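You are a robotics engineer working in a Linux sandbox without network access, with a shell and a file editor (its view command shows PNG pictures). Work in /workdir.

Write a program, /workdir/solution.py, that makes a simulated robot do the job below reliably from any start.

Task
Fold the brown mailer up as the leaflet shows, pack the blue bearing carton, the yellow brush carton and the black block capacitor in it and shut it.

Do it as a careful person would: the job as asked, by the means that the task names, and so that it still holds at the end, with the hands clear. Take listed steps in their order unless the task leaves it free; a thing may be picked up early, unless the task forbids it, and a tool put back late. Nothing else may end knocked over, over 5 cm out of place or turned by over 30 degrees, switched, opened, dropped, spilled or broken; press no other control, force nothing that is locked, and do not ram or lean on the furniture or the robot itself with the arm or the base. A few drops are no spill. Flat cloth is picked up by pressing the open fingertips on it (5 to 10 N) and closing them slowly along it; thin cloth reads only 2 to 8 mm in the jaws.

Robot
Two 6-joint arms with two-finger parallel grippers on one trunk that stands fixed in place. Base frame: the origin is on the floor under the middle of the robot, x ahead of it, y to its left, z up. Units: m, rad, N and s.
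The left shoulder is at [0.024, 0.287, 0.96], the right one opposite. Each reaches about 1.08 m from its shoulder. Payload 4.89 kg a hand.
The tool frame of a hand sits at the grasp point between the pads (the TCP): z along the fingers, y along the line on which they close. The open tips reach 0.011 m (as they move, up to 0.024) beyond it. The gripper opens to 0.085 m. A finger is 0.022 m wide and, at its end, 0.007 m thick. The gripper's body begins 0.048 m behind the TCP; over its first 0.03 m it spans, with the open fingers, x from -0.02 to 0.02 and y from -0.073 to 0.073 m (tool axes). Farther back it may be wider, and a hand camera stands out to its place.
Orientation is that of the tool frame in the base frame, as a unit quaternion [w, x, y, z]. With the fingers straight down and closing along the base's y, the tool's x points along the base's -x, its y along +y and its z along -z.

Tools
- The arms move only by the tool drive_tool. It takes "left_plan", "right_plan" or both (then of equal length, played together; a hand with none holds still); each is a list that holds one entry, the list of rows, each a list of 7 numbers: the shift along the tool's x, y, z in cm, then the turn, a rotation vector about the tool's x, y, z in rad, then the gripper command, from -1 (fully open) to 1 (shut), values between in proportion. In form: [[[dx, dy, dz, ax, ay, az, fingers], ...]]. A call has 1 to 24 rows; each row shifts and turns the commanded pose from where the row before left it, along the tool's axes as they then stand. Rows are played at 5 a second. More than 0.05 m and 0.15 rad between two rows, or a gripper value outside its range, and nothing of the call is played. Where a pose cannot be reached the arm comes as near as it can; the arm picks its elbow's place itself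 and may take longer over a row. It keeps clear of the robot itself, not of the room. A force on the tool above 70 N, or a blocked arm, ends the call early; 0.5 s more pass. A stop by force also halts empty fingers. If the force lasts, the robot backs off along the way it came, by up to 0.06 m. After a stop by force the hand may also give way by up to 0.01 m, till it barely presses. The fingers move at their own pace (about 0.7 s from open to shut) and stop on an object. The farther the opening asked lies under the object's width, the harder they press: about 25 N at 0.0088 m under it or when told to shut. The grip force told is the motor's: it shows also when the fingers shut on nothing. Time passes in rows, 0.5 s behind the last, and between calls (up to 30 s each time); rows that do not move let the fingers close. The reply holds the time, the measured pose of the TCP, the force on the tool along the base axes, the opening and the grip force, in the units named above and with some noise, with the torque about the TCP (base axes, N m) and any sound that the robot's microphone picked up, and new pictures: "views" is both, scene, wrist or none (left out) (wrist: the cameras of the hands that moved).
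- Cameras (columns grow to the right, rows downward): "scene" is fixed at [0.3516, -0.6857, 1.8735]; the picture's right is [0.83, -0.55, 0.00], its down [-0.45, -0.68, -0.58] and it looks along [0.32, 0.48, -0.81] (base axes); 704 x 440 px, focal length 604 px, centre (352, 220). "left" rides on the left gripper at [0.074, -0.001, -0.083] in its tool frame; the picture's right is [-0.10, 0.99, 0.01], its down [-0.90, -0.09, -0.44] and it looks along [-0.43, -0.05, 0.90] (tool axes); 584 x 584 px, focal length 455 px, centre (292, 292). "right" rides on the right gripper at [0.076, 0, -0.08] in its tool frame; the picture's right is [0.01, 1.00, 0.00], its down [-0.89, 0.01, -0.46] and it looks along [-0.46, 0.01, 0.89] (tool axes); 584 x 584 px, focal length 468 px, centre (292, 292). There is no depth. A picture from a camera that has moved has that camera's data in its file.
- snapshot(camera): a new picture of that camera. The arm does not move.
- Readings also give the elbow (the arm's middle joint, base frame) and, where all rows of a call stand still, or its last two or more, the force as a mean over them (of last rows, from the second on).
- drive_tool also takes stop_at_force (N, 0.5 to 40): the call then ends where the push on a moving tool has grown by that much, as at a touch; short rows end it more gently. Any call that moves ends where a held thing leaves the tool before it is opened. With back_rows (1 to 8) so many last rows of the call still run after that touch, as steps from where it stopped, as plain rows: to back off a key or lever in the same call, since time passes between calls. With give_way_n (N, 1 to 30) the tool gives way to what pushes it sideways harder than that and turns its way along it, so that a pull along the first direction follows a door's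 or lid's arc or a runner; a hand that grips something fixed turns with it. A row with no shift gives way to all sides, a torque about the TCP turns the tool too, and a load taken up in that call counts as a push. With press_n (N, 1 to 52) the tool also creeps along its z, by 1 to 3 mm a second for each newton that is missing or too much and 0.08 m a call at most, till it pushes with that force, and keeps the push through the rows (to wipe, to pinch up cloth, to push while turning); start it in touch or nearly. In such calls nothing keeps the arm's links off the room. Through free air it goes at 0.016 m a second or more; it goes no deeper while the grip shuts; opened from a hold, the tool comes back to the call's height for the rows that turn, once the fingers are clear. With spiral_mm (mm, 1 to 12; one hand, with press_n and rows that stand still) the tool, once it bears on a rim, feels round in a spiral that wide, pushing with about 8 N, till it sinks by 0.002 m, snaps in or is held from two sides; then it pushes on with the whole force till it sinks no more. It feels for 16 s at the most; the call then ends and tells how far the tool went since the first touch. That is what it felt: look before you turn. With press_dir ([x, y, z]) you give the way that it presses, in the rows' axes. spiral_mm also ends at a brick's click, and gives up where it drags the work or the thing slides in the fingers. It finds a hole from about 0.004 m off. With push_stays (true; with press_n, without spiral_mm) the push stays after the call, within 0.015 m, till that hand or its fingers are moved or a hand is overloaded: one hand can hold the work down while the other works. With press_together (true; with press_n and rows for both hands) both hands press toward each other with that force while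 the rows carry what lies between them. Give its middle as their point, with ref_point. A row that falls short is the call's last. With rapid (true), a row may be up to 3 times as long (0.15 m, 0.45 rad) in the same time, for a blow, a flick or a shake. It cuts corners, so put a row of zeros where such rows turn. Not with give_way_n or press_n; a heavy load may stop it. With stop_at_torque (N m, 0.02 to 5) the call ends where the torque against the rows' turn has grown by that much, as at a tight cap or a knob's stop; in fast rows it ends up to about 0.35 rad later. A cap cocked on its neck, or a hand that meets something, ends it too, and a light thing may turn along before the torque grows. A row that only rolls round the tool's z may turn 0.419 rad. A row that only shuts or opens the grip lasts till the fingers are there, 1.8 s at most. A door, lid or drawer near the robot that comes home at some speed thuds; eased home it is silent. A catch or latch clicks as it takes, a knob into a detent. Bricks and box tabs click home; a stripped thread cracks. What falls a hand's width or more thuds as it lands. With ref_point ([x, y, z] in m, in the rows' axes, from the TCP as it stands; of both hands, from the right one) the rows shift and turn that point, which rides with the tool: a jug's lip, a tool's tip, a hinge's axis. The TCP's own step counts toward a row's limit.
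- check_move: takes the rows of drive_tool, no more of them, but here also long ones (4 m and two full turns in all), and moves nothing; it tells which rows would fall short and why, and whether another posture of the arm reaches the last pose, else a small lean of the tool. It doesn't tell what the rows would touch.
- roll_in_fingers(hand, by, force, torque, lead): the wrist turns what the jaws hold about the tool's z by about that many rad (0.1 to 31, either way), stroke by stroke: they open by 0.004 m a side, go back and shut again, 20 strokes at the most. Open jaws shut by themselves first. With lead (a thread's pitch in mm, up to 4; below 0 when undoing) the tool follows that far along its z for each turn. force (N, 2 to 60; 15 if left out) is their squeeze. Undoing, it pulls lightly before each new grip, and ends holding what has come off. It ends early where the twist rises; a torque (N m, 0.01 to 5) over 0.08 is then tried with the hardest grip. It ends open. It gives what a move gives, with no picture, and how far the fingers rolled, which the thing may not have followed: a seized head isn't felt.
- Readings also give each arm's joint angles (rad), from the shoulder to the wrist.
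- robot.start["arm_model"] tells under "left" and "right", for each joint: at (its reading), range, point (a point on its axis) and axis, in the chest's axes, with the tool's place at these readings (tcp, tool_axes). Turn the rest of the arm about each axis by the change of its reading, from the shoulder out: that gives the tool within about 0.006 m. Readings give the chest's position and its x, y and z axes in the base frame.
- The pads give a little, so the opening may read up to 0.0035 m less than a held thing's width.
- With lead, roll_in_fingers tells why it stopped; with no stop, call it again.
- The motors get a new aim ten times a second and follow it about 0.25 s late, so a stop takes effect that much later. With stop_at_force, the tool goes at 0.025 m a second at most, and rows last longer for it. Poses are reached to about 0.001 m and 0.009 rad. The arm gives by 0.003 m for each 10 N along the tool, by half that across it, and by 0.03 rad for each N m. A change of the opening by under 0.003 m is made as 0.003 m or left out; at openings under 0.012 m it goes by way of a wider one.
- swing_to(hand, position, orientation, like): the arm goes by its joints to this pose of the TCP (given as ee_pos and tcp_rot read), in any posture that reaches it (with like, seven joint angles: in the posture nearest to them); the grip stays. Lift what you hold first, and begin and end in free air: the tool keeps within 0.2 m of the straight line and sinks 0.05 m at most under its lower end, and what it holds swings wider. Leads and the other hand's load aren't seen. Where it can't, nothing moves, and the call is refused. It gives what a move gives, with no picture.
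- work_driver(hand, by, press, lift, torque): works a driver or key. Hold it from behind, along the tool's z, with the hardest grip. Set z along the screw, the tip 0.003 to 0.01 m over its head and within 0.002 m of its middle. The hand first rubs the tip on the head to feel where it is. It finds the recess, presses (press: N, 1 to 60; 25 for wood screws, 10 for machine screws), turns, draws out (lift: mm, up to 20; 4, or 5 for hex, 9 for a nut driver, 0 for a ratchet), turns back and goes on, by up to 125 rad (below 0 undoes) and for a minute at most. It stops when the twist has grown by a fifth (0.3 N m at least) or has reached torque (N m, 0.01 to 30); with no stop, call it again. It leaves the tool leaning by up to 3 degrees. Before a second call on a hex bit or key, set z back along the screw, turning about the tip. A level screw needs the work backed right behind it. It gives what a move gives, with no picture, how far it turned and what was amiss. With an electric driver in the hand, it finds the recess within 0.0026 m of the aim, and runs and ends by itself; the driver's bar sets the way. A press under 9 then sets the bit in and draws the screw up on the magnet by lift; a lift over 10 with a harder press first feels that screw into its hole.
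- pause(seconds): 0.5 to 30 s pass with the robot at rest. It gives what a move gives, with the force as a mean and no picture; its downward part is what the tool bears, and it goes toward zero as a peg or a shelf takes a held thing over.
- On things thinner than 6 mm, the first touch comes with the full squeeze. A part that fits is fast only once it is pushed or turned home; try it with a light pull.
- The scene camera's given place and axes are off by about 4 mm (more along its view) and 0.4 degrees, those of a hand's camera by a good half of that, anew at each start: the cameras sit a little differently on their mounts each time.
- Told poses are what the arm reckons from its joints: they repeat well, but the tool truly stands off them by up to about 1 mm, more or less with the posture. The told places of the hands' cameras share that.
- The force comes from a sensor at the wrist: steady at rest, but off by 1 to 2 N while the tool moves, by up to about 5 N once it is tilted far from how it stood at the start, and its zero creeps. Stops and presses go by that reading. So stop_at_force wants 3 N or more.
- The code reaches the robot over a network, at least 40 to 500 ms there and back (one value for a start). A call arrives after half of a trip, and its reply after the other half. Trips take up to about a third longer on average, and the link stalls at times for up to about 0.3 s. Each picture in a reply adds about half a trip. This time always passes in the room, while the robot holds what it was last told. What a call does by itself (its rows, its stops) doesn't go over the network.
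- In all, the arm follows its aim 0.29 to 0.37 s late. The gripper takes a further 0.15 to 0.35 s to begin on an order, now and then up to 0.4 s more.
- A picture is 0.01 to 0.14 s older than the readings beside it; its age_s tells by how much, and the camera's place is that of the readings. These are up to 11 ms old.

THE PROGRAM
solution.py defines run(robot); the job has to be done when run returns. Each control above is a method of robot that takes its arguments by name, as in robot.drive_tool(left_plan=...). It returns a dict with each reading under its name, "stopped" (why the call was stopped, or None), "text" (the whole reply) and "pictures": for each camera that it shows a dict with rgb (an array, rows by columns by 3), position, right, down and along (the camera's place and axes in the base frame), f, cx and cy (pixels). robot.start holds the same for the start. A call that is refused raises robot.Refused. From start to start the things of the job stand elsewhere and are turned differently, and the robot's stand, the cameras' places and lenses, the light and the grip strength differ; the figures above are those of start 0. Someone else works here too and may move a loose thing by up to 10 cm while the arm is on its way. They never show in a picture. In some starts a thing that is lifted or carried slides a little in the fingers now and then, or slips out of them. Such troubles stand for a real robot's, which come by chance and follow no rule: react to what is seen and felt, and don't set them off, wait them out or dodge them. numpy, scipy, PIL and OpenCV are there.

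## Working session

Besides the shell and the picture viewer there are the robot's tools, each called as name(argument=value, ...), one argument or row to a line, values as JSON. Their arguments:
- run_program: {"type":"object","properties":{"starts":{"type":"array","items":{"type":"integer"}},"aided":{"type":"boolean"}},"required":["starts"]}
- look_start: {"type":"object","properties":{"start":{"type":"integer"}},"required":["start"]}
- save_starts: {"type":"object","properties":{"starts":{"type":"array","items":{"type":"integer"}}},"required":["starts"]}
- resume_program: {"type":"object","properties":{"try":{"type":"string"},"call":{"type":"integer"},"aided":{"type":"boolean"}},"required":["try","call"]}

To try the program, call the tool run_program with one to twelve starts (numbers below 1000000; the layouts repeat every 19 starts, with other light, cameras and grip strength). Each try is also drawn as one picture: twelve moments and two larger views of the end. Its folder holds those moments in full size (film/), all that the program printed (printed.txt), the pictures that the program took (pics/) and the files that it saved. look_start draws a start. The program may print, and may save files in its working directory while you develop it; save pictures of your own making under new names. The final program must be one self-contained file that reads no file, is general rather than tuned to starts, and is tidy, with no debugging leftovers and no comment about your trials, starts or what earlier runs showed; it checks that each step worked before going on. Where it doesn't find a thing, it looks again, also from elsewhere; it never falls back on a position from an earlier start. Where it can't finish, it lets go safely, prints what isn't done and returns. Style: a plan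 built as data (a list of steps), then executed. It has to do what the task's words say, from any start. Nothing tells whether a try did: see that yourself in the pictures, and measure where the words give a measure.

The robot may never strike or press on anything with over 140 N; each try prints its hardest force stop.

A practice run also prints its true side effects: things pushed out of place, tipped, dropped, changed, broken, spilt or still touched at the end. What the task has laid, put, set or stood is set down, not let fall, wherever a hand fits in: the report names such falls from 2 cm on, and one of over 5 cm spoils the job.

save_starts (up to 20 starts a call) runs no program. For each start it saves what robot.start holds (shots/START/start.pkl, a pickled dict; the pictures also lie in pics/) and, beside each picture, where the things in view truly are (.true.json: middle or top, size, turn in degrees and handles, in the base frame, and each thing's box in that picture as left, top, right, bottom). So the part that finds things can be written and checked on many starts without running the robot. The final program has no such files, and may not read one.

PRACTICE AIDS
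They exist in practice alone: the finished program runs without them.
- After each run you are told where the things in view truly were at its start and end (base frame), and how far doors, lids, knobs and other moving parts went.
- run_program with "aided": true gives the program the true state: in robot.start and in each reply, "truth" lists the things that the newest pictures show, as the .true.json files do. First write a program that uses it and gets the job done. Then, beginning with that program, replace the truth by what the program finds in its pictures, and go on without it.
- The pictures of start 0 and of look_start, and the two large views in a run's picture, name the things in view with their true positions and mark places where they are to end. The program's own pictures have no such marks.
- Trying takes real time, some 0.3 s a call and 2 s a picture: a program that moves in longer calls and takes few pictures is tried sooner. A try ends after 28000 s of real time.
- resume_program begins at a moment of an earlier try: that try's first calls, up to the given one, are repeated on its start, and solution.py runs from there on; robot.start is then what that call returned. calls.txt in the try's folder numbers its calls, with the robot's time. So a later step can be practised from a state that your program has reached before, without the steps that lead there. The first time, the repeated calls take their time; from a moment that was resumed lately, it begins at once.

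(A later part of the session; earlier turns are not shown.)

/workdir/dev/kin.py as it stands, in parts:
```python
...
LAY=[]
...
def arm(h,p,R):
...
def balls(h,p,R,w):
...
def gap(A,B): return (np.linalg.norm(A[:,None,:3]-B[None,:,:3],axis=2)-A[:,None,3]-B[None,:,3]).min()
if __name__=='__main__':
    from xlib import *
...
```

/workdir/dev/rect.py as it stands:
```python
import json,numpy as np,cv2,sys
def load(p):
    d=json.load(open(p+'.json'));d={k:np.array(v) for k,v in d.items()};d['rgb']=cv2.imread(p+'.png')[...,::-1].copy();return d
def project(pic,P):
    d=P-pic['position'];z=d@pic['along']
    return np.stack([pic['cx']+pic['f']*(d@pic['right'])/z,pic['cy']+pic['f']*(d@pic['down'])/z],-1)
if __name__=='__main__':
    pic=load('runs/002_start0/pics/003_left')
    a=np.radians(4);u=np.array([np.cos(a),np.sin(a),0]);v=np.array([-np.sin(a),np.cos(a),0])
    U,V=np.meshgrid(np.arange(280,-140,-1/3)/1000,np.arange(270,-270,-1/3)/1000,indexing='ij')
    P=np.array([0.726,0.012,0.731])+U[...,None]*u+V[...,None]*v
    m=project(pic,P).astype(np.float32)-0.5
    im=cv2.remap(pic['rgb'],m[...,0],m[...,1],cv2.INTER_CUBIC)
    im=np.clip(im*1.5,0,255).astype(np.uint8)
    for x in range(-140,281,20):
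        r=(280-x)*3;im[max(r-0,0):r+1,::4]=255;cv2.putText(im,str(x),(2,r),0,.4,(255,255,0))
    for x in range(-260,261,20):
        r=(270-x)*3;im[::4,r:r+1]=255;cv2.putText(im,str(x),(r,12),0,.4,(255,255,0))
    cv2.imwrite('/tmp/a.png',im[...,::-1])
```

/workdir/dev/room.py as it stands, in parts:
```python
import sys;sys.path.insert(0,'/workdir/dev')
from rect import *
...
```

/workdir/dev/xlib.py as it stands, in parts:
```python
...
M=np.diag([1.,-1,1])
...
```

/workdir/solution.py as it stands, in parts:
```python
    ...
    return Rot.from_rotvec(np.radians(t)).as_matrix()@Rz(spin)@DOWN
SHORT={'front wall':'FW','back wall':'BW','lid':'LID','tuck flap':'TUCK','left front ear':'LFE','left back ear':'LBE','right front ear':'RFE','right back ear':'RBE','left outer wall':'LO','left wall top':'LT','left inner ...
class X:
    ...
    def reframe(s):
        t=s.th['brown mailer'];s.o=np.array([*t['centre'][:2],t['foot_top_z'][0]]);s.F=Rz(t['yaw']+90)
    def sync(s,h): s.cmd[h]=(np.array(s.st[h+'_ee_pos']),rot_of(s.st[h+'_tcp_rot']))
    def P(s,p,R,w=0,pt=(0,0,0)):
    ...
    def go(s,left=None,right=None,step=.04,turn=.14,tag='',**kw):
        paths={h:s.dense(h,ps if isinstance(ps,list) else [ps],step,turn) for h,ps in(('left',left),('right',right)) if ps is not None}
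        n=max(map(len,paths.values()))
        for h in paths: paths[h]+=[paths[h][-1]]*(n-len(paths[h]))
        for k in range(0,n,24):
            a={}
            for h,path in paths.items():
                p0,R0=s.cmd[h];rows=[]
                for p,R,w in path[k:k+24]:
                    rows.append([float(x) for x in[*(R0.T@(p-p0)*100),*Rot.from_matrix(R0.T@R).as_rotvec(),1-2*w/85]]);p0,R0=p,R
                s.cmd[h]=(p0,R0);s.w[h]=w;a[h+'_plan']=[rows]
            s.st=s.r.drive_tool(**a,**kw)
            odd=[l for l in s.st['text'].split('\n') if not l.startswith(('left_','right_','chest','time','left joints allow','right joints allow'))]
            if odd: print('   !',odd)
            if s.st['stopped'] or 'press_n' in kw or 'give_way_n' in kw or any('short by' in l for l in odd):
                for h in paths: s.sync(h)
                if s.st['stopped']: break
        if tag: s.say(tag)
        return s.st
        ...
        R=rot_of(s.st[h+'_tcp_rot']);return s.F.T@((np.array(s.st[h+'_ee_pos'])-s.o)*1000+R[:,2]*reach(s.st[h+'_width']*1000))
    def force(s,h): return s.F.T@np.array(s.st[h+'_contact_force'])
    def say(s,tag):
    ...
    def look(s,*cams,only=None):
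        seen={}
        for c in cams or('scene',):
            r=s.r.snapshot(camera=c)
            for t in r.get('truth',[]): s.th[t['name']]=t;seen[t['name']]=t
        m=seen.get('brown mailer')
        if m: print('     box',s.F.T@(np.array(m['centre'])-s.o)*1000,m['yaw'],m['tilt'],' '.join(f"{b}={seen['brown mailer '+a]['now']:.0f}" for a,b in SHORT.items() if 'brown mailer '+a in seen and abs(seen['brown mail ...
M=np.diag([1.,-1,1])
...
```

View /tmp/a.png

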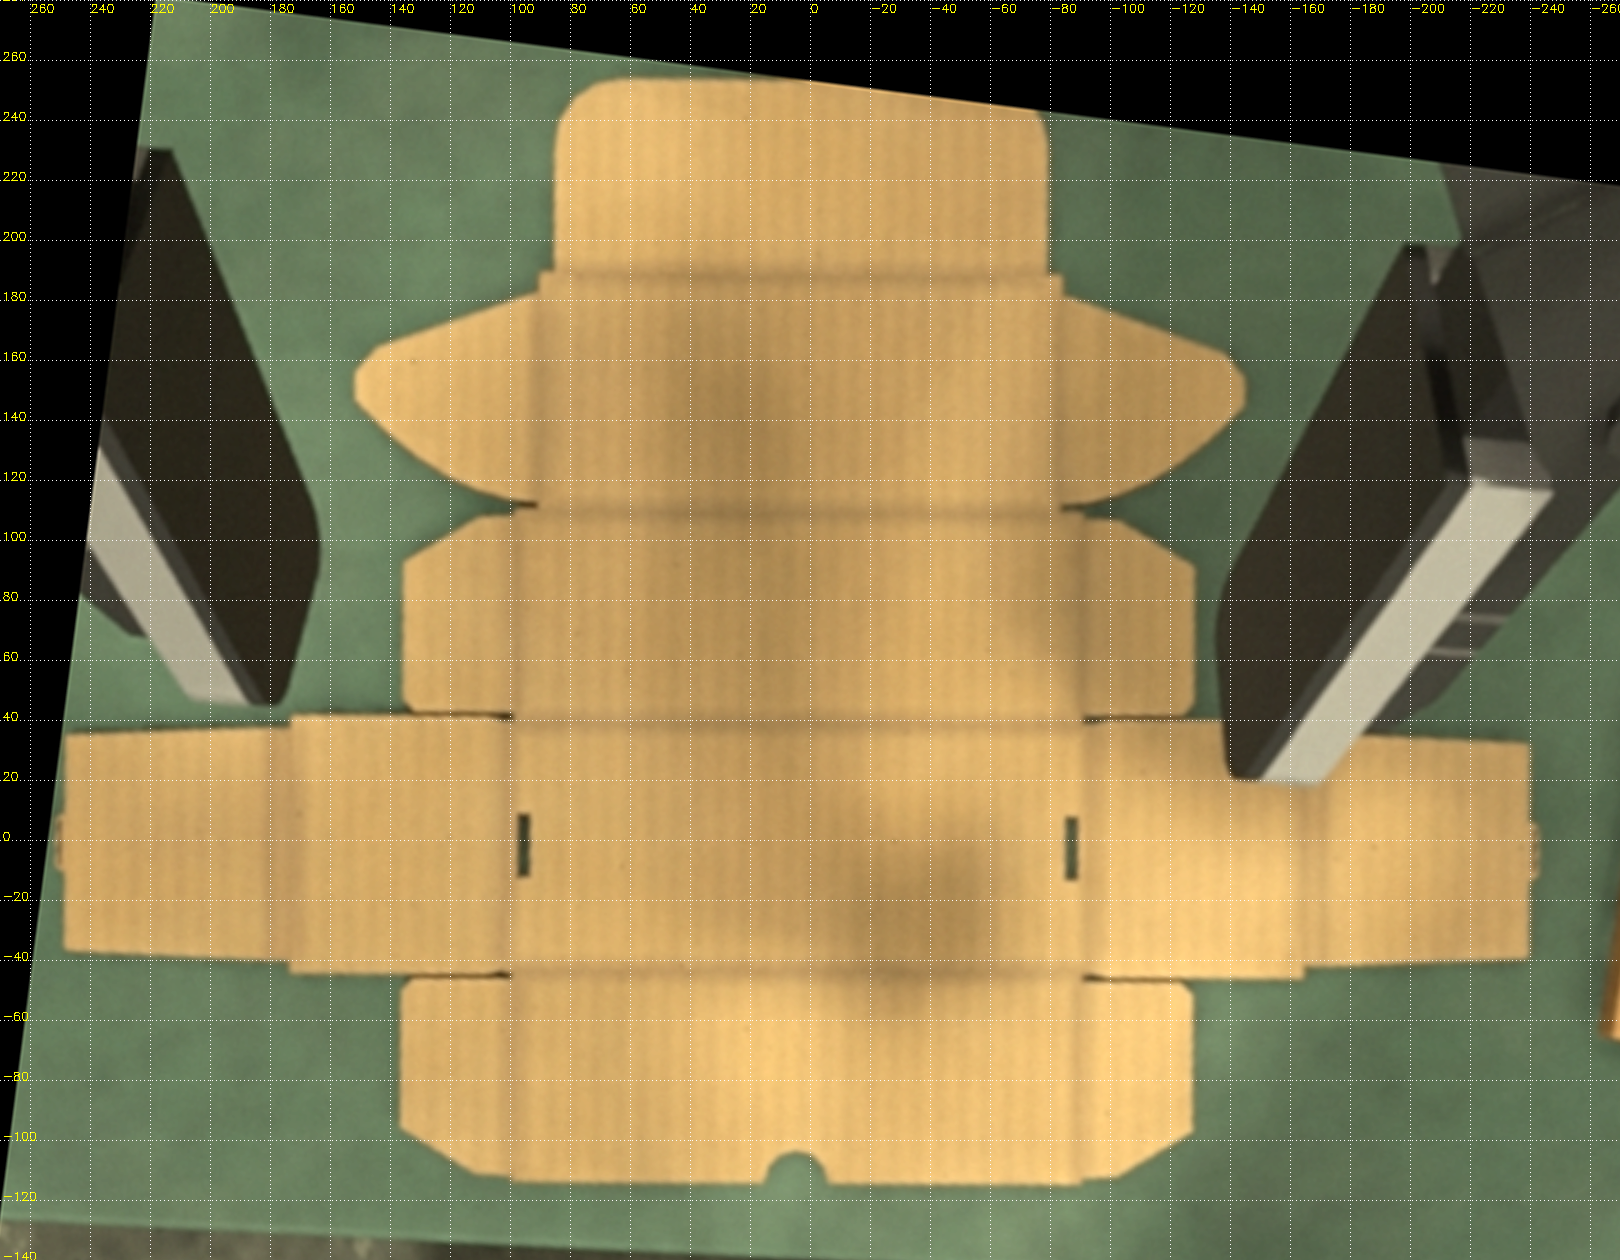

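```bash
cd /workdir && python3 -c "
import cv2,numpy as np
ims=[cv2.imread(f'runs/012_start9/pics/{n}_left.png')[::-1,::-1] for n in ('002','005','007')]
im=np.hstack(ims);im=(255*(im/255.)**.7).astype(np.uint8)
cv2.imwrite('/tmp/a.png',im)
"; python3 -c "
import pickle,numpy as np
for s in range(19):
    d=pickle.load(open(f'/workdir/shots/{s}/start.pkl','rb'))
    print(s,np.round(d['left_ee_pos'],2),np.round(d['left_elbow'],2),np.round(d['right_ee_pos'],2),np.round(d['right_elbow'],2),np.round(d['right_joint angles'],2))
"
```

```text
0 [0.61 0.13 1.02] [0.18 0.38 1.37] [ 0.54 -0.43  0.99] [ 0.06 -0.41  1.38] [-0.29  0.    0.    1.96  1.96  1.57 -0.3 ]
1 [0.53 0.19 1.01] [0.09 0.41 1.38] [ 0.61 -0.4   1.  ] [ 0.13 -0.43  1.38] [-0.22  0.16  0.    1.78  1.94  1.57 -0.22]
2 [0.71 0.29 1.  ] [0.23 0.41 1.35] [ 0.6  -0.33  0.99] [ 0.13 -0.42  1.38] [-0.09  0.17  0.    1.79  1.96  1.57 -0.09]
3 [0.51 0.23 1.04] [0.05 0.41 1.38] [ 0.36 -0.39  1.07] [-0.14 -0.34  1.33] [-0.36 -0.54  0.    2.15  1.61  1.57 -0.37]
4 [0.71 0.21 0.97] [0.25 0.39 1.34] [ 0.61 -0.38  0.99] [ 0.13 -0.42  1.38] [-0.18  0.16  0.    1.79  1.95  1.57 -0.18]
5 [0.55 0.12 1.04] [0.13 0.39 1.38] [ 0.52 -0.4   1.04] [ 0.03 -0.4   1.38] [-0.24 -0.08  0.    1.91  1.83  1.57 -0.24]
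6 [0.55 0.08 1.04] [0.15 0.38 1.37] [ 0.63 -0.46  1.  ] [ 0.15 -0.44  1.38] [-0.3   0.21  0.    1.72  1.92  1.57 -0.3 ]
7 [0.6  0.09 1.02] [0.19 0.37 1.36] [ 0.62 -0.44  0.96] [ 0.15 -0.44  1.37] [-0.28  0.22  0.    1.81  2.03  1.57 -0.29]
8 [0.56 0.05 1.05] [0.17 0.36 1.37] [ 0.52 -0.38  1.02] [ 0.03 -0.41  1.38] [-0.2  -0.06  0.    1.94  1.87  1.57 -0.2 ]
9 [0.54 0.28 0.98] [0.08 0.41 1.38] [ 0.33 -0.29  0.96] [-0.14 -0.41  1.33] [ 0.   -0.5   0.    2.4   1.9   1.57  0.  ]
10 [0.62 0.16 0.97] [0.2  0.38 1.36] [ 0.7  -0.32  0.96] [ 0.23 -0.42  1.35] [-0.06  0.41  0.    1.55  1.96  1.57 -0.06]
11 [0.55 0.11 1.07] [0.13 0.39 1.38] [ 0.56 -0.3   1.01] [ 0.08 -0.41  1.38] [-0.02  0.05  0.    1.85  1.91  1.57 -0.02]
12 [0.61 0.18 0.97] [0.18 0.39 1.36] [ 0.66 -0.37  1.04] [ 0.16 -0.43  1.37] [-0.13  0.24  0.    1.55  1.8   1.57 -0.13]
13 [0.64 0.07 0.96] [0.24 0.35 1.34] [ 0.52 -0.47  0.96] [ 0.06 -0.41  1.38] [-0.4  -0.02  0.    2.06  2.05  1.57 -0.4 ]
14 [0.6  0.17 1.07] [0.15 0.39 1.37] [ 0.65 -0.46  1.05] [ 0.15 -0.44  1.37] [-0.29  0.22  0.    1.57  1.79  1.57 -0.29]
15 [0.56 0.05 1.04] [0.17 0.36 1.37] [ 0.59 -0.48  0.99] [ 0.12 -0.43  1.38] [-0.36  0.14  0.    1.82  1.96  1.57 -0.36]
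16 [0.62 0.16 0.97] [0.19 0.38 1.36] [ 0.66 -0.34  1.  ] [ 0.18 -0.42  1.37] [-0.09  0.3   0.    1.6   1.9   1.57 -0.09]
17 [0.58 0.19 0.98] [0.15 0.4  1.37] [ 0.57 -0.3   1.06] [ 0.08 -0.41  1.39] [-0.03  0.04  0.    1.74  1.78  1.57 -0.03]
18 [0.54 0.15 1.02] [0.12 0.4  1.38] [ 0.56 -0.48  0.98] [ 0.09 -0.43  1.38] [-0.39  0.07  0.    1.91  1.99  1.57 -0.39]
```

View /tmp/a.png

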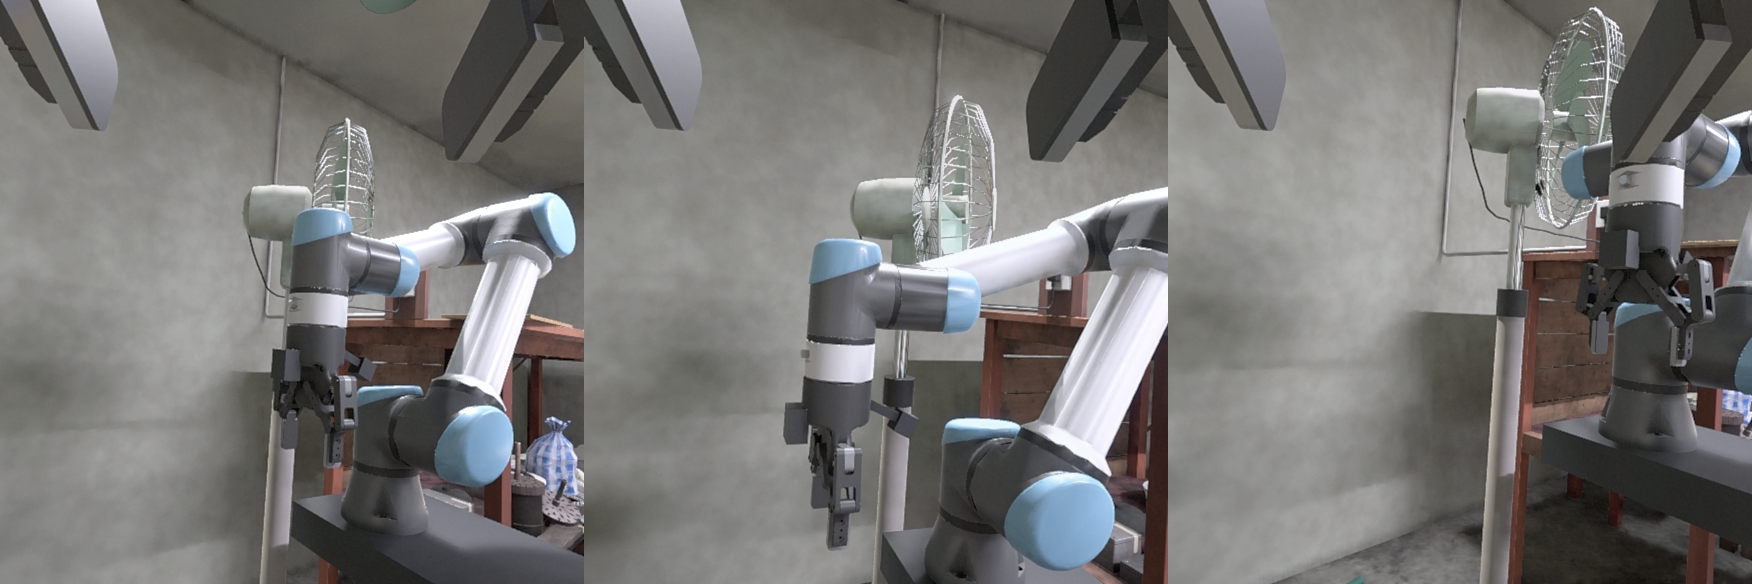

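```bash
cd /workdir && cat > /tmp/t.py <<'E'
import sys;sys.path.insert(0,'dev')
from rect import *
P=[load(f'runs/012_start9/pics/{n}_left') for n in ('002','005','007')]
def ray(pic,x,y): x=584-x;y=584-y;d=pic['along']+pic['right']*(x-pic['cx'])/pic['f']+pic['down']*(y-pic['cy'])/pic['f'];return d/np.linalg.norm(d)
def tri(o):
    A=np.zeros((3,3));b=np.zeros(3)
    for i,(x,y) in o.items():
        d=ray(P[i],x,y);M=np.eye(3)-np.outer(d,d);A+=M;b+=M@P[i]['position']
    return np.linalg.solve(A,b).round(3)
print('top',tri({0:(347,119),1:(374,96),2:(426,8)}))
print('motor',tri({0:(278,210),1:(304,208),2:(335,120)}))
print('motorback',tri({0:(246,208),1:(269,208),2:(300,120)}))
print('collar',tri({1:(316,392),2:(343,302)}))
print('near rim',tri({0:(374,190),1:(411,190),2:(452,90)}))
E
python3 /tmp/t.py; cat runs/011_start9/printed.txt | head -30; cat runs/010_start3/printed.txt | head; cat runs/010_start9/printed.txt | head -c 1500; python3 -c "
import pickle
print(pickle.load(open('/workdir/shots/0/start.pkl','rb'))['arm_model']['right'])"
```

```text
top [ 0.057 -0.582  1.609]
motor [ 0.123 -0.758  1.416]
motorback [ 0.191 -0.797  1.412]
collar [ 0.074 -0.744  1.011]
near rim [-0.008 -0.55   1.444]
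   ! ['the right forearm leant on something, up to 87 N', 'stops so far: 1', 'stopped in row 5 (right hand): the arm was blocked (forearm on something outside); the commanded pose is now the measured one']
   ! ['the right forearm leant on something, up to 51 N', 'hardest press of base, trunk or arm so far: 38 N', 'stops so far: 2', 'stopped in row 2 (right hand): the arm was blocked (forearm on something outside); the commanded pose is now the measured one']
[]
   ! ['the right forearm leant on something, up to 59 N', 'stops so far: 1', 'stopped in row 6 (right hand): the arm was blocked; the commanded pose is now the measured one']
   ! ['the right forearm leant on something, up to 36 N', 'stops so far: 2', 'stopped in row 2 (right hand): the arm was blocked (forearm on something outside); the commanded pose is now the measured one']
   ! ['the right forearm leant on something, up to 61 N', 'stops so far: 1', 'stopped in row 9 (right hand): the arm was blocked; the commanded pose is now the measured one']
   ! ['the right forearm leant on something, up to 55 N', 'hardest press of base, trunk or arm so far: 43 N', 'stops so far: 2', 'stopped in row 2 (right hand): the arm was blocked (forearm on something outside); the commanded pose is now the measured one']
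{'at': [-0.29339, -0.00087, 0.0, 1.96053, 1.95826, 1.57167, -0.29461], 'range': [[-2.96706, 2.96706], [-1.65806, 1.95477], [0.0, 0.0], [0.03491, 2.86234], [-1.15192, 4.76475], [-2.96706, 2.96706], [-3.05433, 3.05433]], 'point': [[0.06, -0.42, 0.0], [0.0999, -0.2879, 0.0], [0.0999, -0.2879, 0.0], [0.0617, -0.4132, 0.425], [0.4089, -0.5181, 0.2764], [0.4456, -0.3965, 0.2764], [0.5412, -0.4254, 0.1762]], 'axis': [[0.0, 0.0, 1.0], [0.2891, 0.9573, 0.0], [0.0, 0.0, 0.0], [0.2891, 0.9573, 0.0], [-0.2891, -0.9573, 0.0], [-0.9573, 0.2891, 0.0014], [-0.0016, -0.0004, -1.0]], 'slides': [False, False, False, False, False, False, False], 'tcp': [0.541, -0.4255, 0.0342], 'tool_axes': [[-1.0, -0.0012, 0.0016], [-0.0012, 1.0, -0.0004], [-0.0016, -0.0004, -1.0]]}
```

```bash
cd /workdir
head -8 runs/009_start0/printed.txt; cat dev/e4.py | head -24; head -12 runs/008_start0/printed.txt; cat runs/008_start0/calls.txt | head -8
```

```text
above t 3.9 L [-77.7  25.6  63.7] F[0.1 0.7 0.6] w85.3 R [64.3 20.5 66.3] F[-0.6 -1.  -1.9] w0.0
near t 5.5 L [-77.2  25.    7.9] F[0.5 0.1 1.2] w85.3 R [64.9 20.1 11.9] F[-0.6 -0.7 -2.3] w0.0
press t 7.9 L [-77.6  25.    8.4] F[ 0.5 -0.1  1.2] w85.3 R [64.9 20.2  9.5] F[-7.5 -1.4 19.4] w0.0
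edge t 10.2 L [-68.2  25.5   3.8] F[-6.9  0.3  1.8] w85.7 R [65.7 20.   9.4] F[-5.3 -1.7 19.2] w0.0
arc t 13.5 L [-58.5  25.3  62.9] F[-0.2  0.4  0.8] w85.3 R [66.7 19.8  9.6] F[-3.8 -1.7 20.4] w0.0
     box [ 1.  -0.1  2.5] -86.0 0 
off t 16.8 L [-83.2  24.7  38.1] F[ 0.4 -0.1  0.6] w85.3 R [66.7 19.8  9.6] F[-3.8 -1.6 20.2] w0.0
     box [ 1.  -0.1  2.5] -86.0 0 
def run(robot):
    x=X(robot,(0.732,0.012,0.7277,4.6));P=x.P
    def at(a,r=55,f=40): return P((-41.5-r*cos(a)-1.4*sin(a),40,1.4-1.4*cos(a)+r*sin(a)),ori(f,0,90),0,(0,-4.3,0))
    last=70
    for a1,t in((135,0),(135,0),(135,30),(150,0),(160,0),(170,0),(178,0),(178,10)):
        x.go(None,[at(a,62) for a in np.linspace(last-5,a1,8)]+[at(a1,62)]*2,tag=f'arc{a1}')
        if t: x.st=x.r.pause(seconds=t);x.say('held')
        x.look('right')
        x.go(None,[at(a,62) for a in np.linspace(a1,55,6)],tag='off')
        x.look('right');last=60
    x.r.pause(seconds=30)
    x.look('right','scene')
arc135 t 120.7 L [ 24.1 106.    3. ] F[-0.3  0.  29.6] w0.0 R [-3.3 39.8 43. ] F[-5.  -0.5  1.7] w0.0
     box [0.  0.  1.3] -85.0 0 FW=135
off t 123.9 L [ 24.2 106.    3. ] F[-0.3  0.1 29.8] w0.0 R [-82.1  40.1  48.6] F[-1.6 -0.6  0.4] w0.0
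     box [0.  0.  1.3] -85.0 0 FW=77
arc135 t 128.0 L [ 24.2 106.    3. ] F[-0.  -0.1 29.5] w0.0 R [-3.3 39.7 42.7] F[-4.5  0.3  2.3] w0.0
     box [0.  0.  1.3] -85.0 0 FW=135
off t 131.2 L [ 24.2 106.    3. ] F[ 0.1 -0.  29.7] w0.0 R [-81.9  39.7  47.9] F[-1.4 -0.6  0.5] w0.0
     box [0.  0.  1.3] -85.0 0 FW=79
arc135 t 135.3 L [ 24.2 106.    3. ] F[-0.2  0.  29.6] w0.0 R [-3.2 40.1 43.3] F[-3.2 -0.1  1.9] w0.0
held t 166.3 L [ 24.3 106.    3. ] F[ 0.2  0.1 30. ] w0.0 R [-3.1 40.1 43.3] F[-2.2 -0.3  2.1] w0.0
     box [0.  0.  1.3] -85.0 0 FW=134
off t 169.6 L [ 24.3 106.1   3. ] F[-0.1 -0.2 29.7] w0.0 R [-82.   39.8  48.1] F[-1.1 -1.   0.6] w0.0
1 3.7 s drive_tool
2 5.3 s drive_tool
3 7.6 s drive_tool
4 9.0 s drive_tool
5 10.6 s drive_tool
6 12.4 s drive_tool
7 12.9 s snapshot
8 14.9 s drive_tool
```

```bash
cd /workdir && cat > dev/ylib.py <<'E'
import numpy as np, cv2
from scipy.spatial.transform import Rotation as Rot
np.set_printoptions(precision=1,suppress=True,linewidth=200)
DOWN=np.diag([-1.,1.,-1.])
def rot_of(q): return Rot.from_quat([q[1],q[2],q[3],q[0]]).as_matrix()
def turn(*v): return Rot.from_rotvec(v,degrees=True).as_matrix()
def sin(a): return np.sin(np.radians(a))
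def cos(a): return np.cos(np.radians(a))
def reach(w): return 11+np.sqrt(57.5**2-(37-(85.4-w)/2)**2)-44
SHORT={'front wall':'FW','back wall':'BW','lid':'LID','tuck flap':'TUCK','left front ear':'LFE','left back ear':'LBE','right front ear':'RFE','right back ear':'RBE','left outer wall':'LO','left wall top':'LT','left inner wall':'LI','right outer wall':'RO','right wall top':'RT','right inner wall':'RI','left lid wing':'LW','right lid wing':'RW'}
class Hand:
    def __init__(s,rig,name):
        s.rig=rig;s.name=name;s.side=1 if name=='left' else -1
        s.sync();w=s.read('width')*1000;s.aim=(*s.aim[:2],0 if w<3.5 else min(w,85))
    def read(s,k): return np.array(s.rig.st[s.name+'_'+k])
    def sync(s): s.aim=(s.read('ee_pos')*1000,rot_of(s.read('tcp_rot')),getattr(s,'aim',(0,0,0))[2])
    def ori(s,fwd=0,inward=0,spin=0):
        "spin>0 turns the camera from the robot's side to the hand's own outer side"
        return turn(-s.side*inward,-fwd,0)@turn(0,0,-s.side*spin)@DOWN
    def at(s,p,o,w=0,pt=(0,0,0)):
        "p=(u,out,z); pt as for the right hand"
        R=s.rig.F@(s.ori(*o) if len(np.shape(o))==1 else o)
        return (s.rig.o+s.rig.F@(np.array(p,float)*[1,s.side,1])-R@(np.array(pt,float)*[1,-s.side,1]+[0,0,reach(w)]),R,w)
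    def low(s,p,o,w=0):
        R=s.ori(*o);return s.at(np.array(p,float)+[0,0,10.4*abs(R[2,0])+(w/2+4.3)*abs(R[2,1])],o,w)
    def by(s,d,w=None):
        p,R,w0=s.aim;return (p+s.rig.F@(np.array(d,float)*[1,s.side,1]),R,w0 if w is None else w)
    def go(s,*poses,**kw): return s.rig.go({s:poses},**kw)
    def tip(s): return s.rig.F.T@(s.read('ee_pos')*1000-s.rig.o+rot_of(s.read('tcp_rot'))[:,2]*reach(s.read('width')*1000))
    def force(s): return s.rig.F.T@s.read('contact_force')
    def dense(s,poses,step,tn):
        out=[];p0,R0,w0=s.aim
        for p,R,w in poses:
            rv=Rot.from_matrix(R0.T@R).as_rotvec()
            n=int(max(np.linalg.norm(p-p0)/step,np.linalg.norm(rv)/tn))+1
            for i in range(1,n+1): out.append((p0+(p-p0)*i/n,R0@Rot.from_rotvec(rv*i/n).as_matrix(),w))
            p0,R0=p,R
        return out
class Rig:
    def __init__(s,robot,frame=None):
        s.r=robot;s.st=robot.start;s.th={};s.ang={}
        for t in robot.start.get('truth',[]): s.th[t['name']]=t
        if 'left_ee_pos' not in s.st: s.st=robot.pause(seconds=.5)
        s.L=Hand(s,'left');s.R=Hand(s,'right')
        if frame is None:
            s.o=np.array([0,0,s.th['brown mailer']['foot_top_z'][0]*1000]);s.reframe()
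        else: s.o=np.array(frame[:3],float);s.F=turn(0,0,frame[3])
    def reframe(s):
        t=s.th['brown mailer'];s.o=np.array([t['centre'][0]*1000,t['centre'][1]*1000,s.o[2]]);s.F=turn(0,0,t['yaw']+90)
        print('     frame',s.o,t['yaw']+90)
    def go(s,moves,step=40,tn=.14,tag='',**kw):
        paths={h:h.dense([ps] if len(ps)==3 and np.isscalar(ps[2]) else ps,step,tn) for h,ps in moves.items()}
        n=max(map(len,paths.values()))
        for h in paths: paths[h]+=[paths[h][-1]]*(n-len(paths[h]))
        for k in range(0,n,24):
            a={}
            for h,path in paths.items():
                rows=[]
                for p,R,w in path[k:k+24]:
                    p0,R0,_=h.aim
                    rows.append([float(x) for x in[*(R0.T@(p-p0)/10),*Rot.from_matrix(R0.T@R).as_rotvec(),1-2*w/85]]);h.aim=(p,R,w)
                a[h.name+'_plan']=[rows]
            s.st=s.r.drive_tool(**a,**kw)
            odd=[l for l in s.st['text'].split('\n') if l and not l.startswith(('left_','right_','chest','time','left joints allow','right joints allow'))]
            if odd: print('   !',odd)
            if s.st['stopped'] or 'press_n' in kw or 'give_way_n' in kw or any('short by' in l for l in odd):
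                for h in (s.L,s.R) if s.st['stopped'] else paths: h.sync()
                if s.st['stopped']: break
        if tag: s.say(tag)
        return s.st
    def say(s,tag):
        if hasattr(s.r,'report'): return s.r.report(tag)
        print(tag,'t',s.st['time'],*[f"{h.name[0].upper()}{h.tip()} F{h.force()} w{h.read('width')*1000:.1f}".replace('  ',' ') for h in(s.L,s.R)])
    def look(s,*cams):
        seen={}
        for c in cams or('scene',):
            r=s.r.snapshot(camera=getattr(c,'name',c))
            for t in r.get('truth',[]): s.th[t['name']]=t;seen[t['name']]=t
        for a,b in SHORT.items():
            if 'brown mailer '+a in seen: s.ang[b]=seen['brown mailer '+a]['now']
        m=seen.get('brown mailer')
        if seen: print('     box',*((s.F.T@(np.array(m['centre'])*1000-s.o),m['yaw']+90,m['tilt']) if m else ()),' '.join(f"{b}={seen['brown mailer '+a]['now']:.0f}" for a,b in SHORT.items() if 'brown mailer '+a in seen and abs(seen['brown mailer '+a]['now'])>.6))
E
cat > dev/e7.py <<'E'
def run(robot):
    x=Rig(robot,(726,12,727.5,4));L,R=x.L,x.R
    oh=(0,20,90)
    x.go({L:L.low((85,0,50),oh,30),R:R.at((-120,25,50),(5,0,90),85,(0,42.6,0))})
    L.go(L.low((85,0,5),oh,30));L.go(L.low((85,0,-6),oh,30),step=3,tag='hold')
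    for o,w,pt in (((5,0,90),85,(0,42.6,0)),((15,0,90),85,(0,42.6,0)),((25,0,90),85,(0,42.6,0))):
      for depth in (0,2):
        for inter in (3,6):
            z=4.3*sin(o[0])-depth
            R.go(R.at((-118,25,12),o,w,pt),R.at((-118,25,z),o,w,pt),step=6);f0=R.force()
            R.go(R.at((-112.2+inter,25,z),o,w,pt),step=3);f1=R.force()
            R.go(R.at((-111.7+inter,25,12),o,w,pt),step=2);f2=R.force()
            print(o[0],depth,inter,f0,f1,f2)
    x.say('end');x.look(R)
E
cat dev/ylib.py dev/e7.py > solution.py
```

```text
(no output)
```

run_program(
  starts=[0],
  aided=true,
)

```text
start 0: the program crashed; ended at 8 s after 3 calls; force stops 0; side effects: mailer back is still touched; picture: runs/013_start0/film.png
truly, at the start (base frame, m): brown mailer middle [0.726, 0.012, 0.729], turned -86.0 degrees; blue bearing carton middle [0.72, -0.328, 0.745], turned 178.0 degrees; brown mailer inside top [0.73, 0.012, 0.731], turned -86.0 degrees; yellow brush carton middle [0.824, -0.337, 0.745], turned -48.0 degrees; black block capacitor middle [0.916, -0.324, 0.746], turned -79.0 degrees; brown mailer left front ear middle [0.643, 0.119, 0.729], turned to -0.0 degrees (shut 90.0, open 0.0); brown mailer left outer wall middle [0.717, 0.146, 0.729], turned to -0.0 degrees (shut 90.0, open 0.0); brown mailer left wall top middle [0.714, 0.184, 0.729], turned to -0.0 degrees (shut 90.0, open 0.0); brown mailer front wall middle [0.649, 0.007, 0.729], turned to -0.0 degrees (shut 90.0, open 0.0); brown mailer left inner wall middle [0.711, 0.222, 0.729], turned to -0.0 degrees (shut 90.0, open 0.0); brown mailer left back ear middle [0.793, 0.13, 0.729], turned to 0.0 degrees (shut 90.0, open 0.0); brown mailer back wall middle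 [0.803, 0.017, 0.729], turned to -0.0 degrees (shut 90.0, open 0.0); brown mailer right front ear middle [0.658, -0.106, 0.729], turned to -0.0 degrees (shut 90.0, open 0.0); brown mailer left lid wing middle [0.868, 0.134, 0.729], turned to 0.0 degrees (shut 90.0, open 0.0); order board middle [0.816, -0.325, 0.733], turned -95.0 degrees; brown mailer right inner wall middle [0.74, -0.198, 0.729], turned to -0.0 degrees (shut 90.0, open 0.0)
truly, at the end (base frame, m): brown mailer middle [0.726, 0.012, 0.729], turned -86.0 degrees; blue bearing carton middle [0.72, -0.328, 0.745], turned 178.0 degrees; brown mailer inside top [0.73, 0.012, 0.731], turned -86.0 degrees; yellow brush carton middle [0.824, -0.337, 0.745], turned -48.0 degrees; black block capacitor middle [0.916, -0.324, 0.746], turned -79.0 degrees; brown mailer back wall middle [0.803, 0.017, 0.729], turned to -0.0 degrees (shut 90.0, open 0.0); brown mailer front wall middle [0.649, 0.007, 0.729], turned to -0.0 degrees (shut 90.0, open 0.0); brown mailer lid middle [0.878, 0.022, 0.729], turned to 0.0 degrees (shut 90.0, open 0.0); brown mailer right front ear middle [0.658, -0.106, 0.729], turned to -0.0 degrees (shut 90.0, open 0.0); brown mailer left back ear middle [0.793, 0.13, 0.729], turned to 0.0 degrees (shut 90.0, open 0.0); brown mailer right back ear middle [0.808, -0.096, 0.729], turned to 0.0 degrees (shut 90.0, open 0.0); brown mailer left lid wing middle [0.868, 0.134, 0.729], turned to 0.0 degrees (shut 90.0, open 0.0); brown mailer right lid wing middle [0.883, -0.09, 0.729], turned to 0.0 degrees (shut 90.0, open 0.0); brown mailer tuck flap middle [0.949, 0.027, 0.729], turned to -0.0 degrees (shut 90.0, open 0.0); brown mailer right outer wall middle [0.735, -0.122, 0.729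], turned to -0.0 degrees (shut 90.0, open 0.0); brown mailer left front ear middle [0.643, 0.119, 0.729], turned to -0.0 degrees (shut 90.0, open 0.0)
truly, parts that move: brown mailer left front ear turns from 90 (shut) to 0 (open) degrees: -0 at the start, -0 to -0 on the way, -0 at the end; brown mailer left outer wall turns from 90 (shut) to 0 (open) degrees: -0 at the start, -0 to -0 on the way, -0 at the end; brown mailer left wall top turns from 90 (shut) to 0 (open) degrees: -0 at the start, -0 to -0 on the way, -0 at the end; brown mailer front wall turns from 90 (shut) to 0 (open) degrees: -0 at the start, -0 to -0 on the way, -0 at the end; brown mailer left inner wall turns from 90 (shut) to 0 (open) degrees: -0 at the start, -0 to -0 on the way, -0 at the end; brown mailer left back ear turns from 90 (shut) to 0 (open) degrees: 0 at the start, 0 to 0 on the way, 0 at the end; brown mailer back wall turns from 90 (shut) to 0 (open) degrees: -0 at the start, -0 to -0 on the way, -0 at the end; brown mailer right front ear turns from 90 (shut) to 0 (open) degrees: -0 at the start, -0 to -0 on the way, -0 at the end
Traceback (most recent call last):
  File "solution.py", line 87, in run
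    L.go(L.low((85,0,5),oh,30));L.go(L.low((85,0,-6),oh,30),step=3,tag='hold')
                                ~~~~^^^^^^^^^^^^^^^^^^^^^^^^^^^^^^^^^^^^^^^^^^
  File "solution.py", line 28, in go
    def go(s,*poses,**kw): return s.rig.go({s:poses},**kw)
                                  ~~~~~~~~^^^^^^^^^^^^^^^^
  File "solution.py", line 69, in go
    if tag: s.say(tag)
            ~~~~~^^^^^
  File "solution.py", line 72, in say
    if hasattr(s.r,'report'): return s.r.report(tag)
                                     ~~~~~~~~~~^^^^^
TypeError: Robot.__getattr__.<locals>.call() takes 0 positional arguments but 1 was given
```

```bash
cd /workdir && sed -i "s/if hasattr(s.r,'report')/if hasattr(type(s.r),'report')/" dev/ylib.py && cat dev/ylib.py dev/e7.py > solution.py
```

```text
(no output)
```

run_program(
  starts=[0],
  aided=true,
)

```text
start 0: the program ran to its end; ended at 90 s after 40 calls; force stops 0; side effects: mailer front is still touched; mailer back is still touched; picture: runs/014_start0/film.png
truly, at the start (base frame, m): brown mailer middle [0.726, 0.012, 0.729], turned -86.0 degrees; blue bearing carton middle [0.72, -0.328, 0.745], turned 178.0 degrees; brown mailer inside top [0.73, 0.012, 0.731], turned -86.0 degrees; yellow brush carton middle [0.824, -0.337, 0.745], turned -48.0 degrees; black block capacitor middle [0.916, -0.324, 0.746], turned -79.0 degrees; brown mailer left front ear middle [0.643, 0.119, 0.729], turned to -0.0 degrees (shut 90.0, open 0.0); brown mailer left outer wall middle [0.717, 0.146, 0.729], turned to -0.0 degrees (shut 90.0, open 0.0); brown mailer left wall top middle [0.714, 0.184, 0.729], turned to -0.0 degrees (shut 90.0, open 0.0); brown mailer front wall middle [0.649, 0.007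, 0.729], turned to -0.0 degrees (shut 90.0, open 0.0); brown mailer left inner wall middle [0.711, 0.222, 0.729], turned to -0.0 degrees (shut 90.0, open 0.0); brown mailer left back ear middle [0.793, 0.13, 0.729], turned to 0.0 degrees (shut 90.0, open 0.0); brown mailer back wall middle [0.803, 0.017, 0.729], turned to -0.0 degrees (shut 90.0, open 0.0); brown mailer right front ear middle [0.658, -0.106, 0.729], turned to -0.0 degrees (shut 90.0, open 0.0); brown mailer left lid wing middle [0.868, 0.134, 0.729], turned to 0.0 degrees (shut 90.0, open 0.0); order board middle [0.816, -0.325, 0.733], turned -95.0 degrees; brown mailer right inner wall middle [0.74, -0.198, 0.729], turned to -0.0 degrees (shut 90.0, open 0.0)
truly, at the end (base frame, m): brown mailer middle [0.73, 0.012, 0.732], turned -86.0 degrees; blue bearing carton middle [0.72, -0.328, 0.745], turned 178.0 degrees; brown mailer inside top [0.734, 0.012, 0.733], turned -86.0 degrees; yellow brush carton middle [0.824, -0.337, 0.745], turned -48.0 degrees; black block capacitor middle [0.916, -0.324, 0.746], turned -79.0 degrees; brown mailer back wall middle [0.807, 0.018, 0.729], turned to 3.0 degrees (shut 90.0, open 0.0); brown mailer front wall middle [0.654, 0.006, 0.737], turned to 1.4 degrees (shut 90.0, open 0.0); brown mailer lid middle [0.882, 0.023, 0.729], turned to 0.0 degrees (shut 90.0, open 0.0); brown mailer right front ear middle [0.664, -0.106, 0.736], turned to -0.0 degrees (shut 90.0, open 0.0); brown mailer left back ear middle [0.796, 0.13, 0.729], turned to 0.1 degrees (shut 90.0, open 0.0); brown mailer right back ear middle [0.813, -0.095, 0.729], turned to 0.0 degrees (shut 90.0, open 0.0); brown mailer left lid wing middle [0.872, 0.135, 0.729], turned to 0.0 degrees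 (shut 90.0, open 0.0); brown mailer right outer wall middle [0.74, -0.122, 0.732], turned to 0.5 degrees (shut 90.0, open 0.0); brown mailer right lid wing middle [0.888, -0.088, 0.729], turned to 0.0 degrees (shut 90.0, open 0.0); brown mailer left front ear middle [0.647, 0.119, 0.736], turned to -0.0 degrees (shut 90.0, open 0.0); brown mailer tuck flap middle [0.954, 0.029, 0.729], turned to -0.0 degrees (shut 90.0, open 0.0)
truly, parts that move: brown mailer left front ear turns from 90 (shut) to 0 (open) degrees: -0 at the start, -0 to -0 on the way, -0 at the end; brown mailer left outer wall turns from 90 (shut) to 0 (open) degrees: -0 at the start, -0 to -0 on the way, -0 at the end; brown mailer left wall top turns from 90 (shut) to 0 (open) degrees: -0 at the start, -0 to -0 on the way, -0 at the end; brown mailer front wall turns from 90 (shut) to 0 (open) degrees: -0 at the start, -0 to 1.8 on the way, 1.4 at the end; brown mailer left inner wall turns from 90 (shut) to 0 (open) degrees: -0 at the start, -0 to -0 on the way, -0 at the end; brown mailer left back ear turns from 90 (shut) to 0 (open) degrees: 0 at the start, 0 to 0.1 on the way, 0.1 at the end; brown mailer back wall turns from 90 (shut) to 0 (open) degrees: -0 at the start, -0 to 3.8 on the way, 3 at the end; brown mailer right front ear turns from 90 (shut) to 0 (open) degrees: -0 at the start, -0 to -0 on the way, -0 at the end
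hold t 7.3 L[85.5 0.1 6. ] F[-3.4 1.1 17. ] w31.0 R[-77.2 -25.2 54.5] F[-0.5 -0.6 0. ] w85.3
5 0 3 [-0.5  0.3  0.4] [-7.6 -1.3  0.3] [-6.4 -1.4 -0.7]
5 0 6 [-0.8 -0.3  0.7] [-9.2 -0.9  0.9] [-7.7 -1.9 -1.3]
5 2 3 [-1.4 -1.5  5.7] [-4.  -0.1  5.3] [-0.1 -0.2 -0.2]
5 2 6 [-1.  -0.3  5.6] [-5.9 -0.2  5.9] [-5.4  0.6 -0.7]
15 0 3 [-0.3  0.   3.2] [-3.  -0.4  2.7] [-1.3 -0.5 -0.4]
15 0 6 [-1.2 -0.8  3.6] [-6.7 -0.5  2.9] [-7.8 -1.9 -0.4]
15 2 3 [-3.1 -1.7  7. ] [-5.  -0.4  7.4] [-0.8  0.1 -1. ]
15 2 6 [-3.  -1.5  6.1] [-6.1  0.2  7.3] [-4.1 -0.8 -0.4]
25 0 3 [-1.  -0.2  3.1] [-3.4 -0.7  3.3] [-1.4 -0.8 -0.4]
25 0 6 [-1.7 -0.6  1.4] [-4.8 -1.3  2.8] [-3.8 -0.4 -1.4]
25 2 3 [-3.6 -1.3  5.9] [-5.1 -1.   5.7] [-0.8 -0.4 -0.4]
25 2 6 [-3.  -1.1  5. ] [-5.7 -0.4  6.5] [-6.5  0.3 -0.3]
end t 88.8 L[87.9 0.6 6.3] F[ 2.5 0.9 15. ] w31.0 R[-68.6 -25.1 28.1] F[-6.5 0.3 -0.3] w85.3
     box [ 4.  -0.3  4.5] 4.0 3 FW=1 BW=3
```

```bash
cd /workdir && cat > dev/sa.py <<'E'
def hold(h,p,o,w,depth=10,above=40,tag='hold'):
    h.go(h.low((*p,above),o,w),h.low((*p,7),o,w),step=30)
    h.go(h.low((*p,2.8-depth),o,w),step=4,tag=tag)
def stage_a(x):
    L,R=x.L,x.R
    oh=(0,15,90);pt=(0,42.6,0)
    x.go({L:L.low((85,0,50),oh,30),R:R.at((-120,25,50),(5,0,90),85,pt)})
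    hold(L,(85,0),oh,30,12)
    R.go(R.at((-118,25,10),(5,0,90),85,pt),R.at((-118,25,-.8),(5,0,90),85,pt),step=8)
    R.go(R.at((-106.5,25,-.8),(5,0,90),85,pt),step=3,tag='edge')
    r=148
    R.go(*[R.at((41.5-r*cos(a)-1.2*sin(a),25,1.4-1.2*cos(a)+r*sin(a)),(5+a*.3,0,90),85,pt) for a in (.5,1,2,3,4,6,8,10,12,15,18,21,24,27,29)],tag='arc')
    x.look(R)
    R.go(R.by((-12,0,-10)),R.by((-30,0,-25)),step=8)
    x.look(R)
    ow=(40,0,90);pt=(0,-4.3,0)
    R.go(R.at((-135,45,40),ow,0,pt),R.at((-125,45,24),ow,0,pt),R.at((-100,45,24),ow,0,pt),R.at((-98,45,30),ow,0,pt),step=15,tag='support')
    oh=(0,0,0)
    L.go(L.by((0,0,30)),step=6)
    L.go(L.by((0,0,30)),L.low((25,55,50),oh,40),L.low((25,55,14),oh,40),tag='over')
    x.look(R)
    L.go(L.low((27,55,-7),oh,40),step=3,tag='base')
    x.look(R,L)
    def fw(a,r=63): return R.at((-41.5-r*cos(a)-1.4*sin(a),45,1.4-1.4*cos(a)+r*sin(a)),ow,0,pt)
    R.go(*[fw(a) for a in range(30,131,10)],tag='front')
    x.look(R,'scene')
    R.go(*[fw(a) for a in range(120,59,-15)])
    x.look(R)
    ow=(24,51,0)
    def rod(a,out=66,s=170): return R.at((41.5+s*cos(a)+14*sin(a),out,1.4+s*sin(a)-14*cos(a)),ow,0,(0,0,-8))
    R.go(R.by((-30,20,40)),R.at((0,200,130),ow),R.at((215,130,100),ow),rod(11,110),rod(11),tag='under')
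    x.look(R,'scene')
    L.go(L.by((0,0,20)),step=6)
    hold(L,(-20,45),oh,40,10,12)
    R.go(*[rod(a) for a in range(15,91,5)],tag='raise')
    x.look(R,'scene')
    R.go(*[rod(a) for a in range(80,39,-10)])
    x.look(R)
    L.go(L.by((0,0,20)),step=6)
    oh=(0,25,90)
    L.go(L.by((0,0,100)),L.low((0,155,100),oh,50))
    hold(L,(0,155),oh,50,14)
    R.go(*[rod(a) for a in range(45,141,5)],tag='over')
    x.look(R,L,'scene')
    R.go(*[rod(a) for a in range(130,59,-10)])
    x.look(R,L,'scene')
    L.go(L.by((0,0,25)),step=6)
    R.go(R.by((0,60,20)),tag='end')
E
(cat dev/ylib.py dev/sa.py; echo "def run(robot): stage_a(Rig(robot,(726,12,727.5,4)))") > solution.py
cat > dev/fake.py <<'E'
import sys,numpy as np,pickle,io,contextlib
sys.path.insert(0,'/workdir/dev')
from kin import *
class Fake:
    def __init__(s,n):
        s.start=pickle.load(open(f'/workdir/shots/{n}/start.pkl','rb'));s.st=dict(s.start);s.st['text']='';s.st['stopped']=None
        s.log=[];s.clear()
    def clear(s): s.m=dict(slack=9,sine=9,gap=9,ly=-9,elb=9,low=9)
    def pose(s,h): q=s.st[h+'_tcp_rot'];return np.array(s.st[h+'_ee_pos']),Rot.from_quat([*q[1:],q[0]]).as_matrix()
    def drive_tool(s,left_plan=None,right_plan=None,**k):
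        n=len((left_plan or right_plan)[0])
        for i in range(n):
            B={}
            for h,pl in(('left',left_plan),('right',right_plan)):
                p,R=s.pose(h)
                if pl:
                    r=np.array(pl[0][i]);p=p+R@r[:3]/100;R=R@Rot.from_rotvec(r[3:6]).as_matrix();q=Rot.from_matrix(R).as_quat()
                    s.st[h+'_ee_pos']=p;s.st[h+'_tcp_rot']=[q[3],*q[:3]];s.st[h+'_width']=(1-r[6])*.0425
                a=arm(h,p,R);B[h]=balls(h,p,R,s.st[h+'_width']*1000)
                s.m['slack']=min(s.m['slack'],a[0]);s.m['sine']=min(s.m['sine'],a[1])
                if h=='right': s.m['elb']=min(s.m['elb'],a[2][0][0][0])
            s.m['gap']=min(s.m['gap'],gap(B['left'],B['right']))
            b=B['left'];b=b[(b[:,2]-b[:,3]<1.08)&(b[:,0]>.55)]
            if len(b): s.m['ly']=max(s.m['ly'],(b[:,1]+b[:,3]).max())
        return dict(s.st)
    def snapshot(s,camera): return {}
    def pause(s,seconds): return dict(s.st)
    def report(s,tag): s.log.append((tag,s.m));s.clear()
if __name__=='__main__':
    g={};exec(open('/workdir/solution.py').read(),g);logs=[]
    for n in range(19):
        f=Fake(n);x=g['Rig'](f,(*np.array(LAY[n][:3])*1000,LAY[n][3]))
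        for a in sys.argv[1:]: exec(a if '(' in a else a+'(x)',g,{'x':x})
        logs.append(f.log)
    for i,(tag,_) in enumerate(logs[0]):
        o=f'{tag:10}'
        for k in('slack','sine','gap','ly','elb'):
            v=np.array([l[i][1][k] for l in logs]);j=v.argmax() if k=='ly' else v.argmin();o+=f' {k} {v[j]*1000:4.0f}@{j:<2}'
        print(o)
E
python3 dev/fake.py stage_a
```

```text
hold       slack   -1@13 sine  966@9  gap  -28@16 ly  492@3  elb -129@3 
edge       slack    2@13 sine  966@9  gap  -18@16 ly  492@3  elb  309@18
arc        slack    2@13 sine  966@9  gap  -17@16 ly  492@3  elb  297@13
support    slack    2@13 sine  798@16 gap  -13@16 ly  492@3  elb  278@12
over       slack   -1@13 sine  806@16 gap   77@16 ly  492@3  elb  299@12
base       slack   59@13 sine  806@16 gap   66@16 ly  466@3  elb  299@12
front      slack   59@13 sine  807@16 gap   -1@16 ly  466@3  elb  295@12
under      slack  -18@3  sine  554@8  gap    1@16 ly  466@3  elb  222@13
hold       slack  -18@3  sine  577@8  gap  125@2  ly  466@3  elb  429@13
raise      slack  -15@3  sine  566@8  gap   79@2  ly  446@3  elb  304@13
hold       slack   20@3  sine  568@8  gap   98@2  ly  619@9  elb  316@13
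over       slack   30@3  sine  558@8  gap  209@15 ly  619@9  elb  291@13
end        slack   64@3  sine  559@8  gap  209@15 ly  619@9  elb  291@13
```

```bash
cd /workdir && sed -i "s/for n in range(19):\n        f=Fake/XX/" dev/fake.py && python3 - <<'E'
import re
s=open('/workdir/dev/fake.py').read()
s=s.replace("    for n in range(19):\n        f=Fake","    import os;NS=eval(os.environ.get('NS','range(19)'))\n    for n in NS:\n        f=Fake").replace("@{j:<2}","@{NS[j]:<2}")
open('/workdir/dev/fake.py','w').write(s)
E
NS=[0] python3 dev/fake.py stage_a
```

```text
hold       slack  107@0  sine  969@0  gap   43@0  ly  343@0  elb   76@0 
edge       slack  110@0  sine  969@0  gap   36@0  ly  327@0  elb  321@0 
arc        slack  110@0  sine  969@0  gap   35@0  ly  327@0  elb  311@0 
support    slack  110@0  sine  959@0  gap   42@0  ly  327@0  elb  295@0 
over       slack  107@0  sine  964@0  gap   89@0  ly  328@0  elb  323@0 
base       slack  155@0  sine  964@0  gap   89@0  ly  309@0  elb  323@0 
front      slack  155@0  sine  964@0  gap   36@0  ly  309@0  elb  315@0 
under      slack   79@0  sine  575@0  gap   41@0  ly  309@0  elb  266@0 
hold       slack   79@0  sine  653@0  gap  125@0  ly  309@0  elb  470@0 
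raise      slack   83@0  sine  651@0  gap   79@0  ly  297@0  elb  354@0 
hold       slack  119@0  sine  652@0  gap   98@0  ly  498@0  elb  371@0 
over       slack  128@0  sine  650@0  gap  209@0  ly  498@0  elb  319@0 
end        slack  162@0  sine  621@0  gap  209@0  ly  498@0  elb  319@0 
```

```bash
cd /workdir && sed -i "s/oh=(0,25,90)/oh=(0,20,90)/; s/(0,155,100)/(0,168,100)/; s/hold(L,(0,155)/hold(L,(0,168)/" dev/sa.py && (cat dev/ylib.py dev/sa.py; echo "def run(robot): stage_a(Rig(robot,(726,12,727.5,4)))") > solution.py
```

```text
(no output)
```

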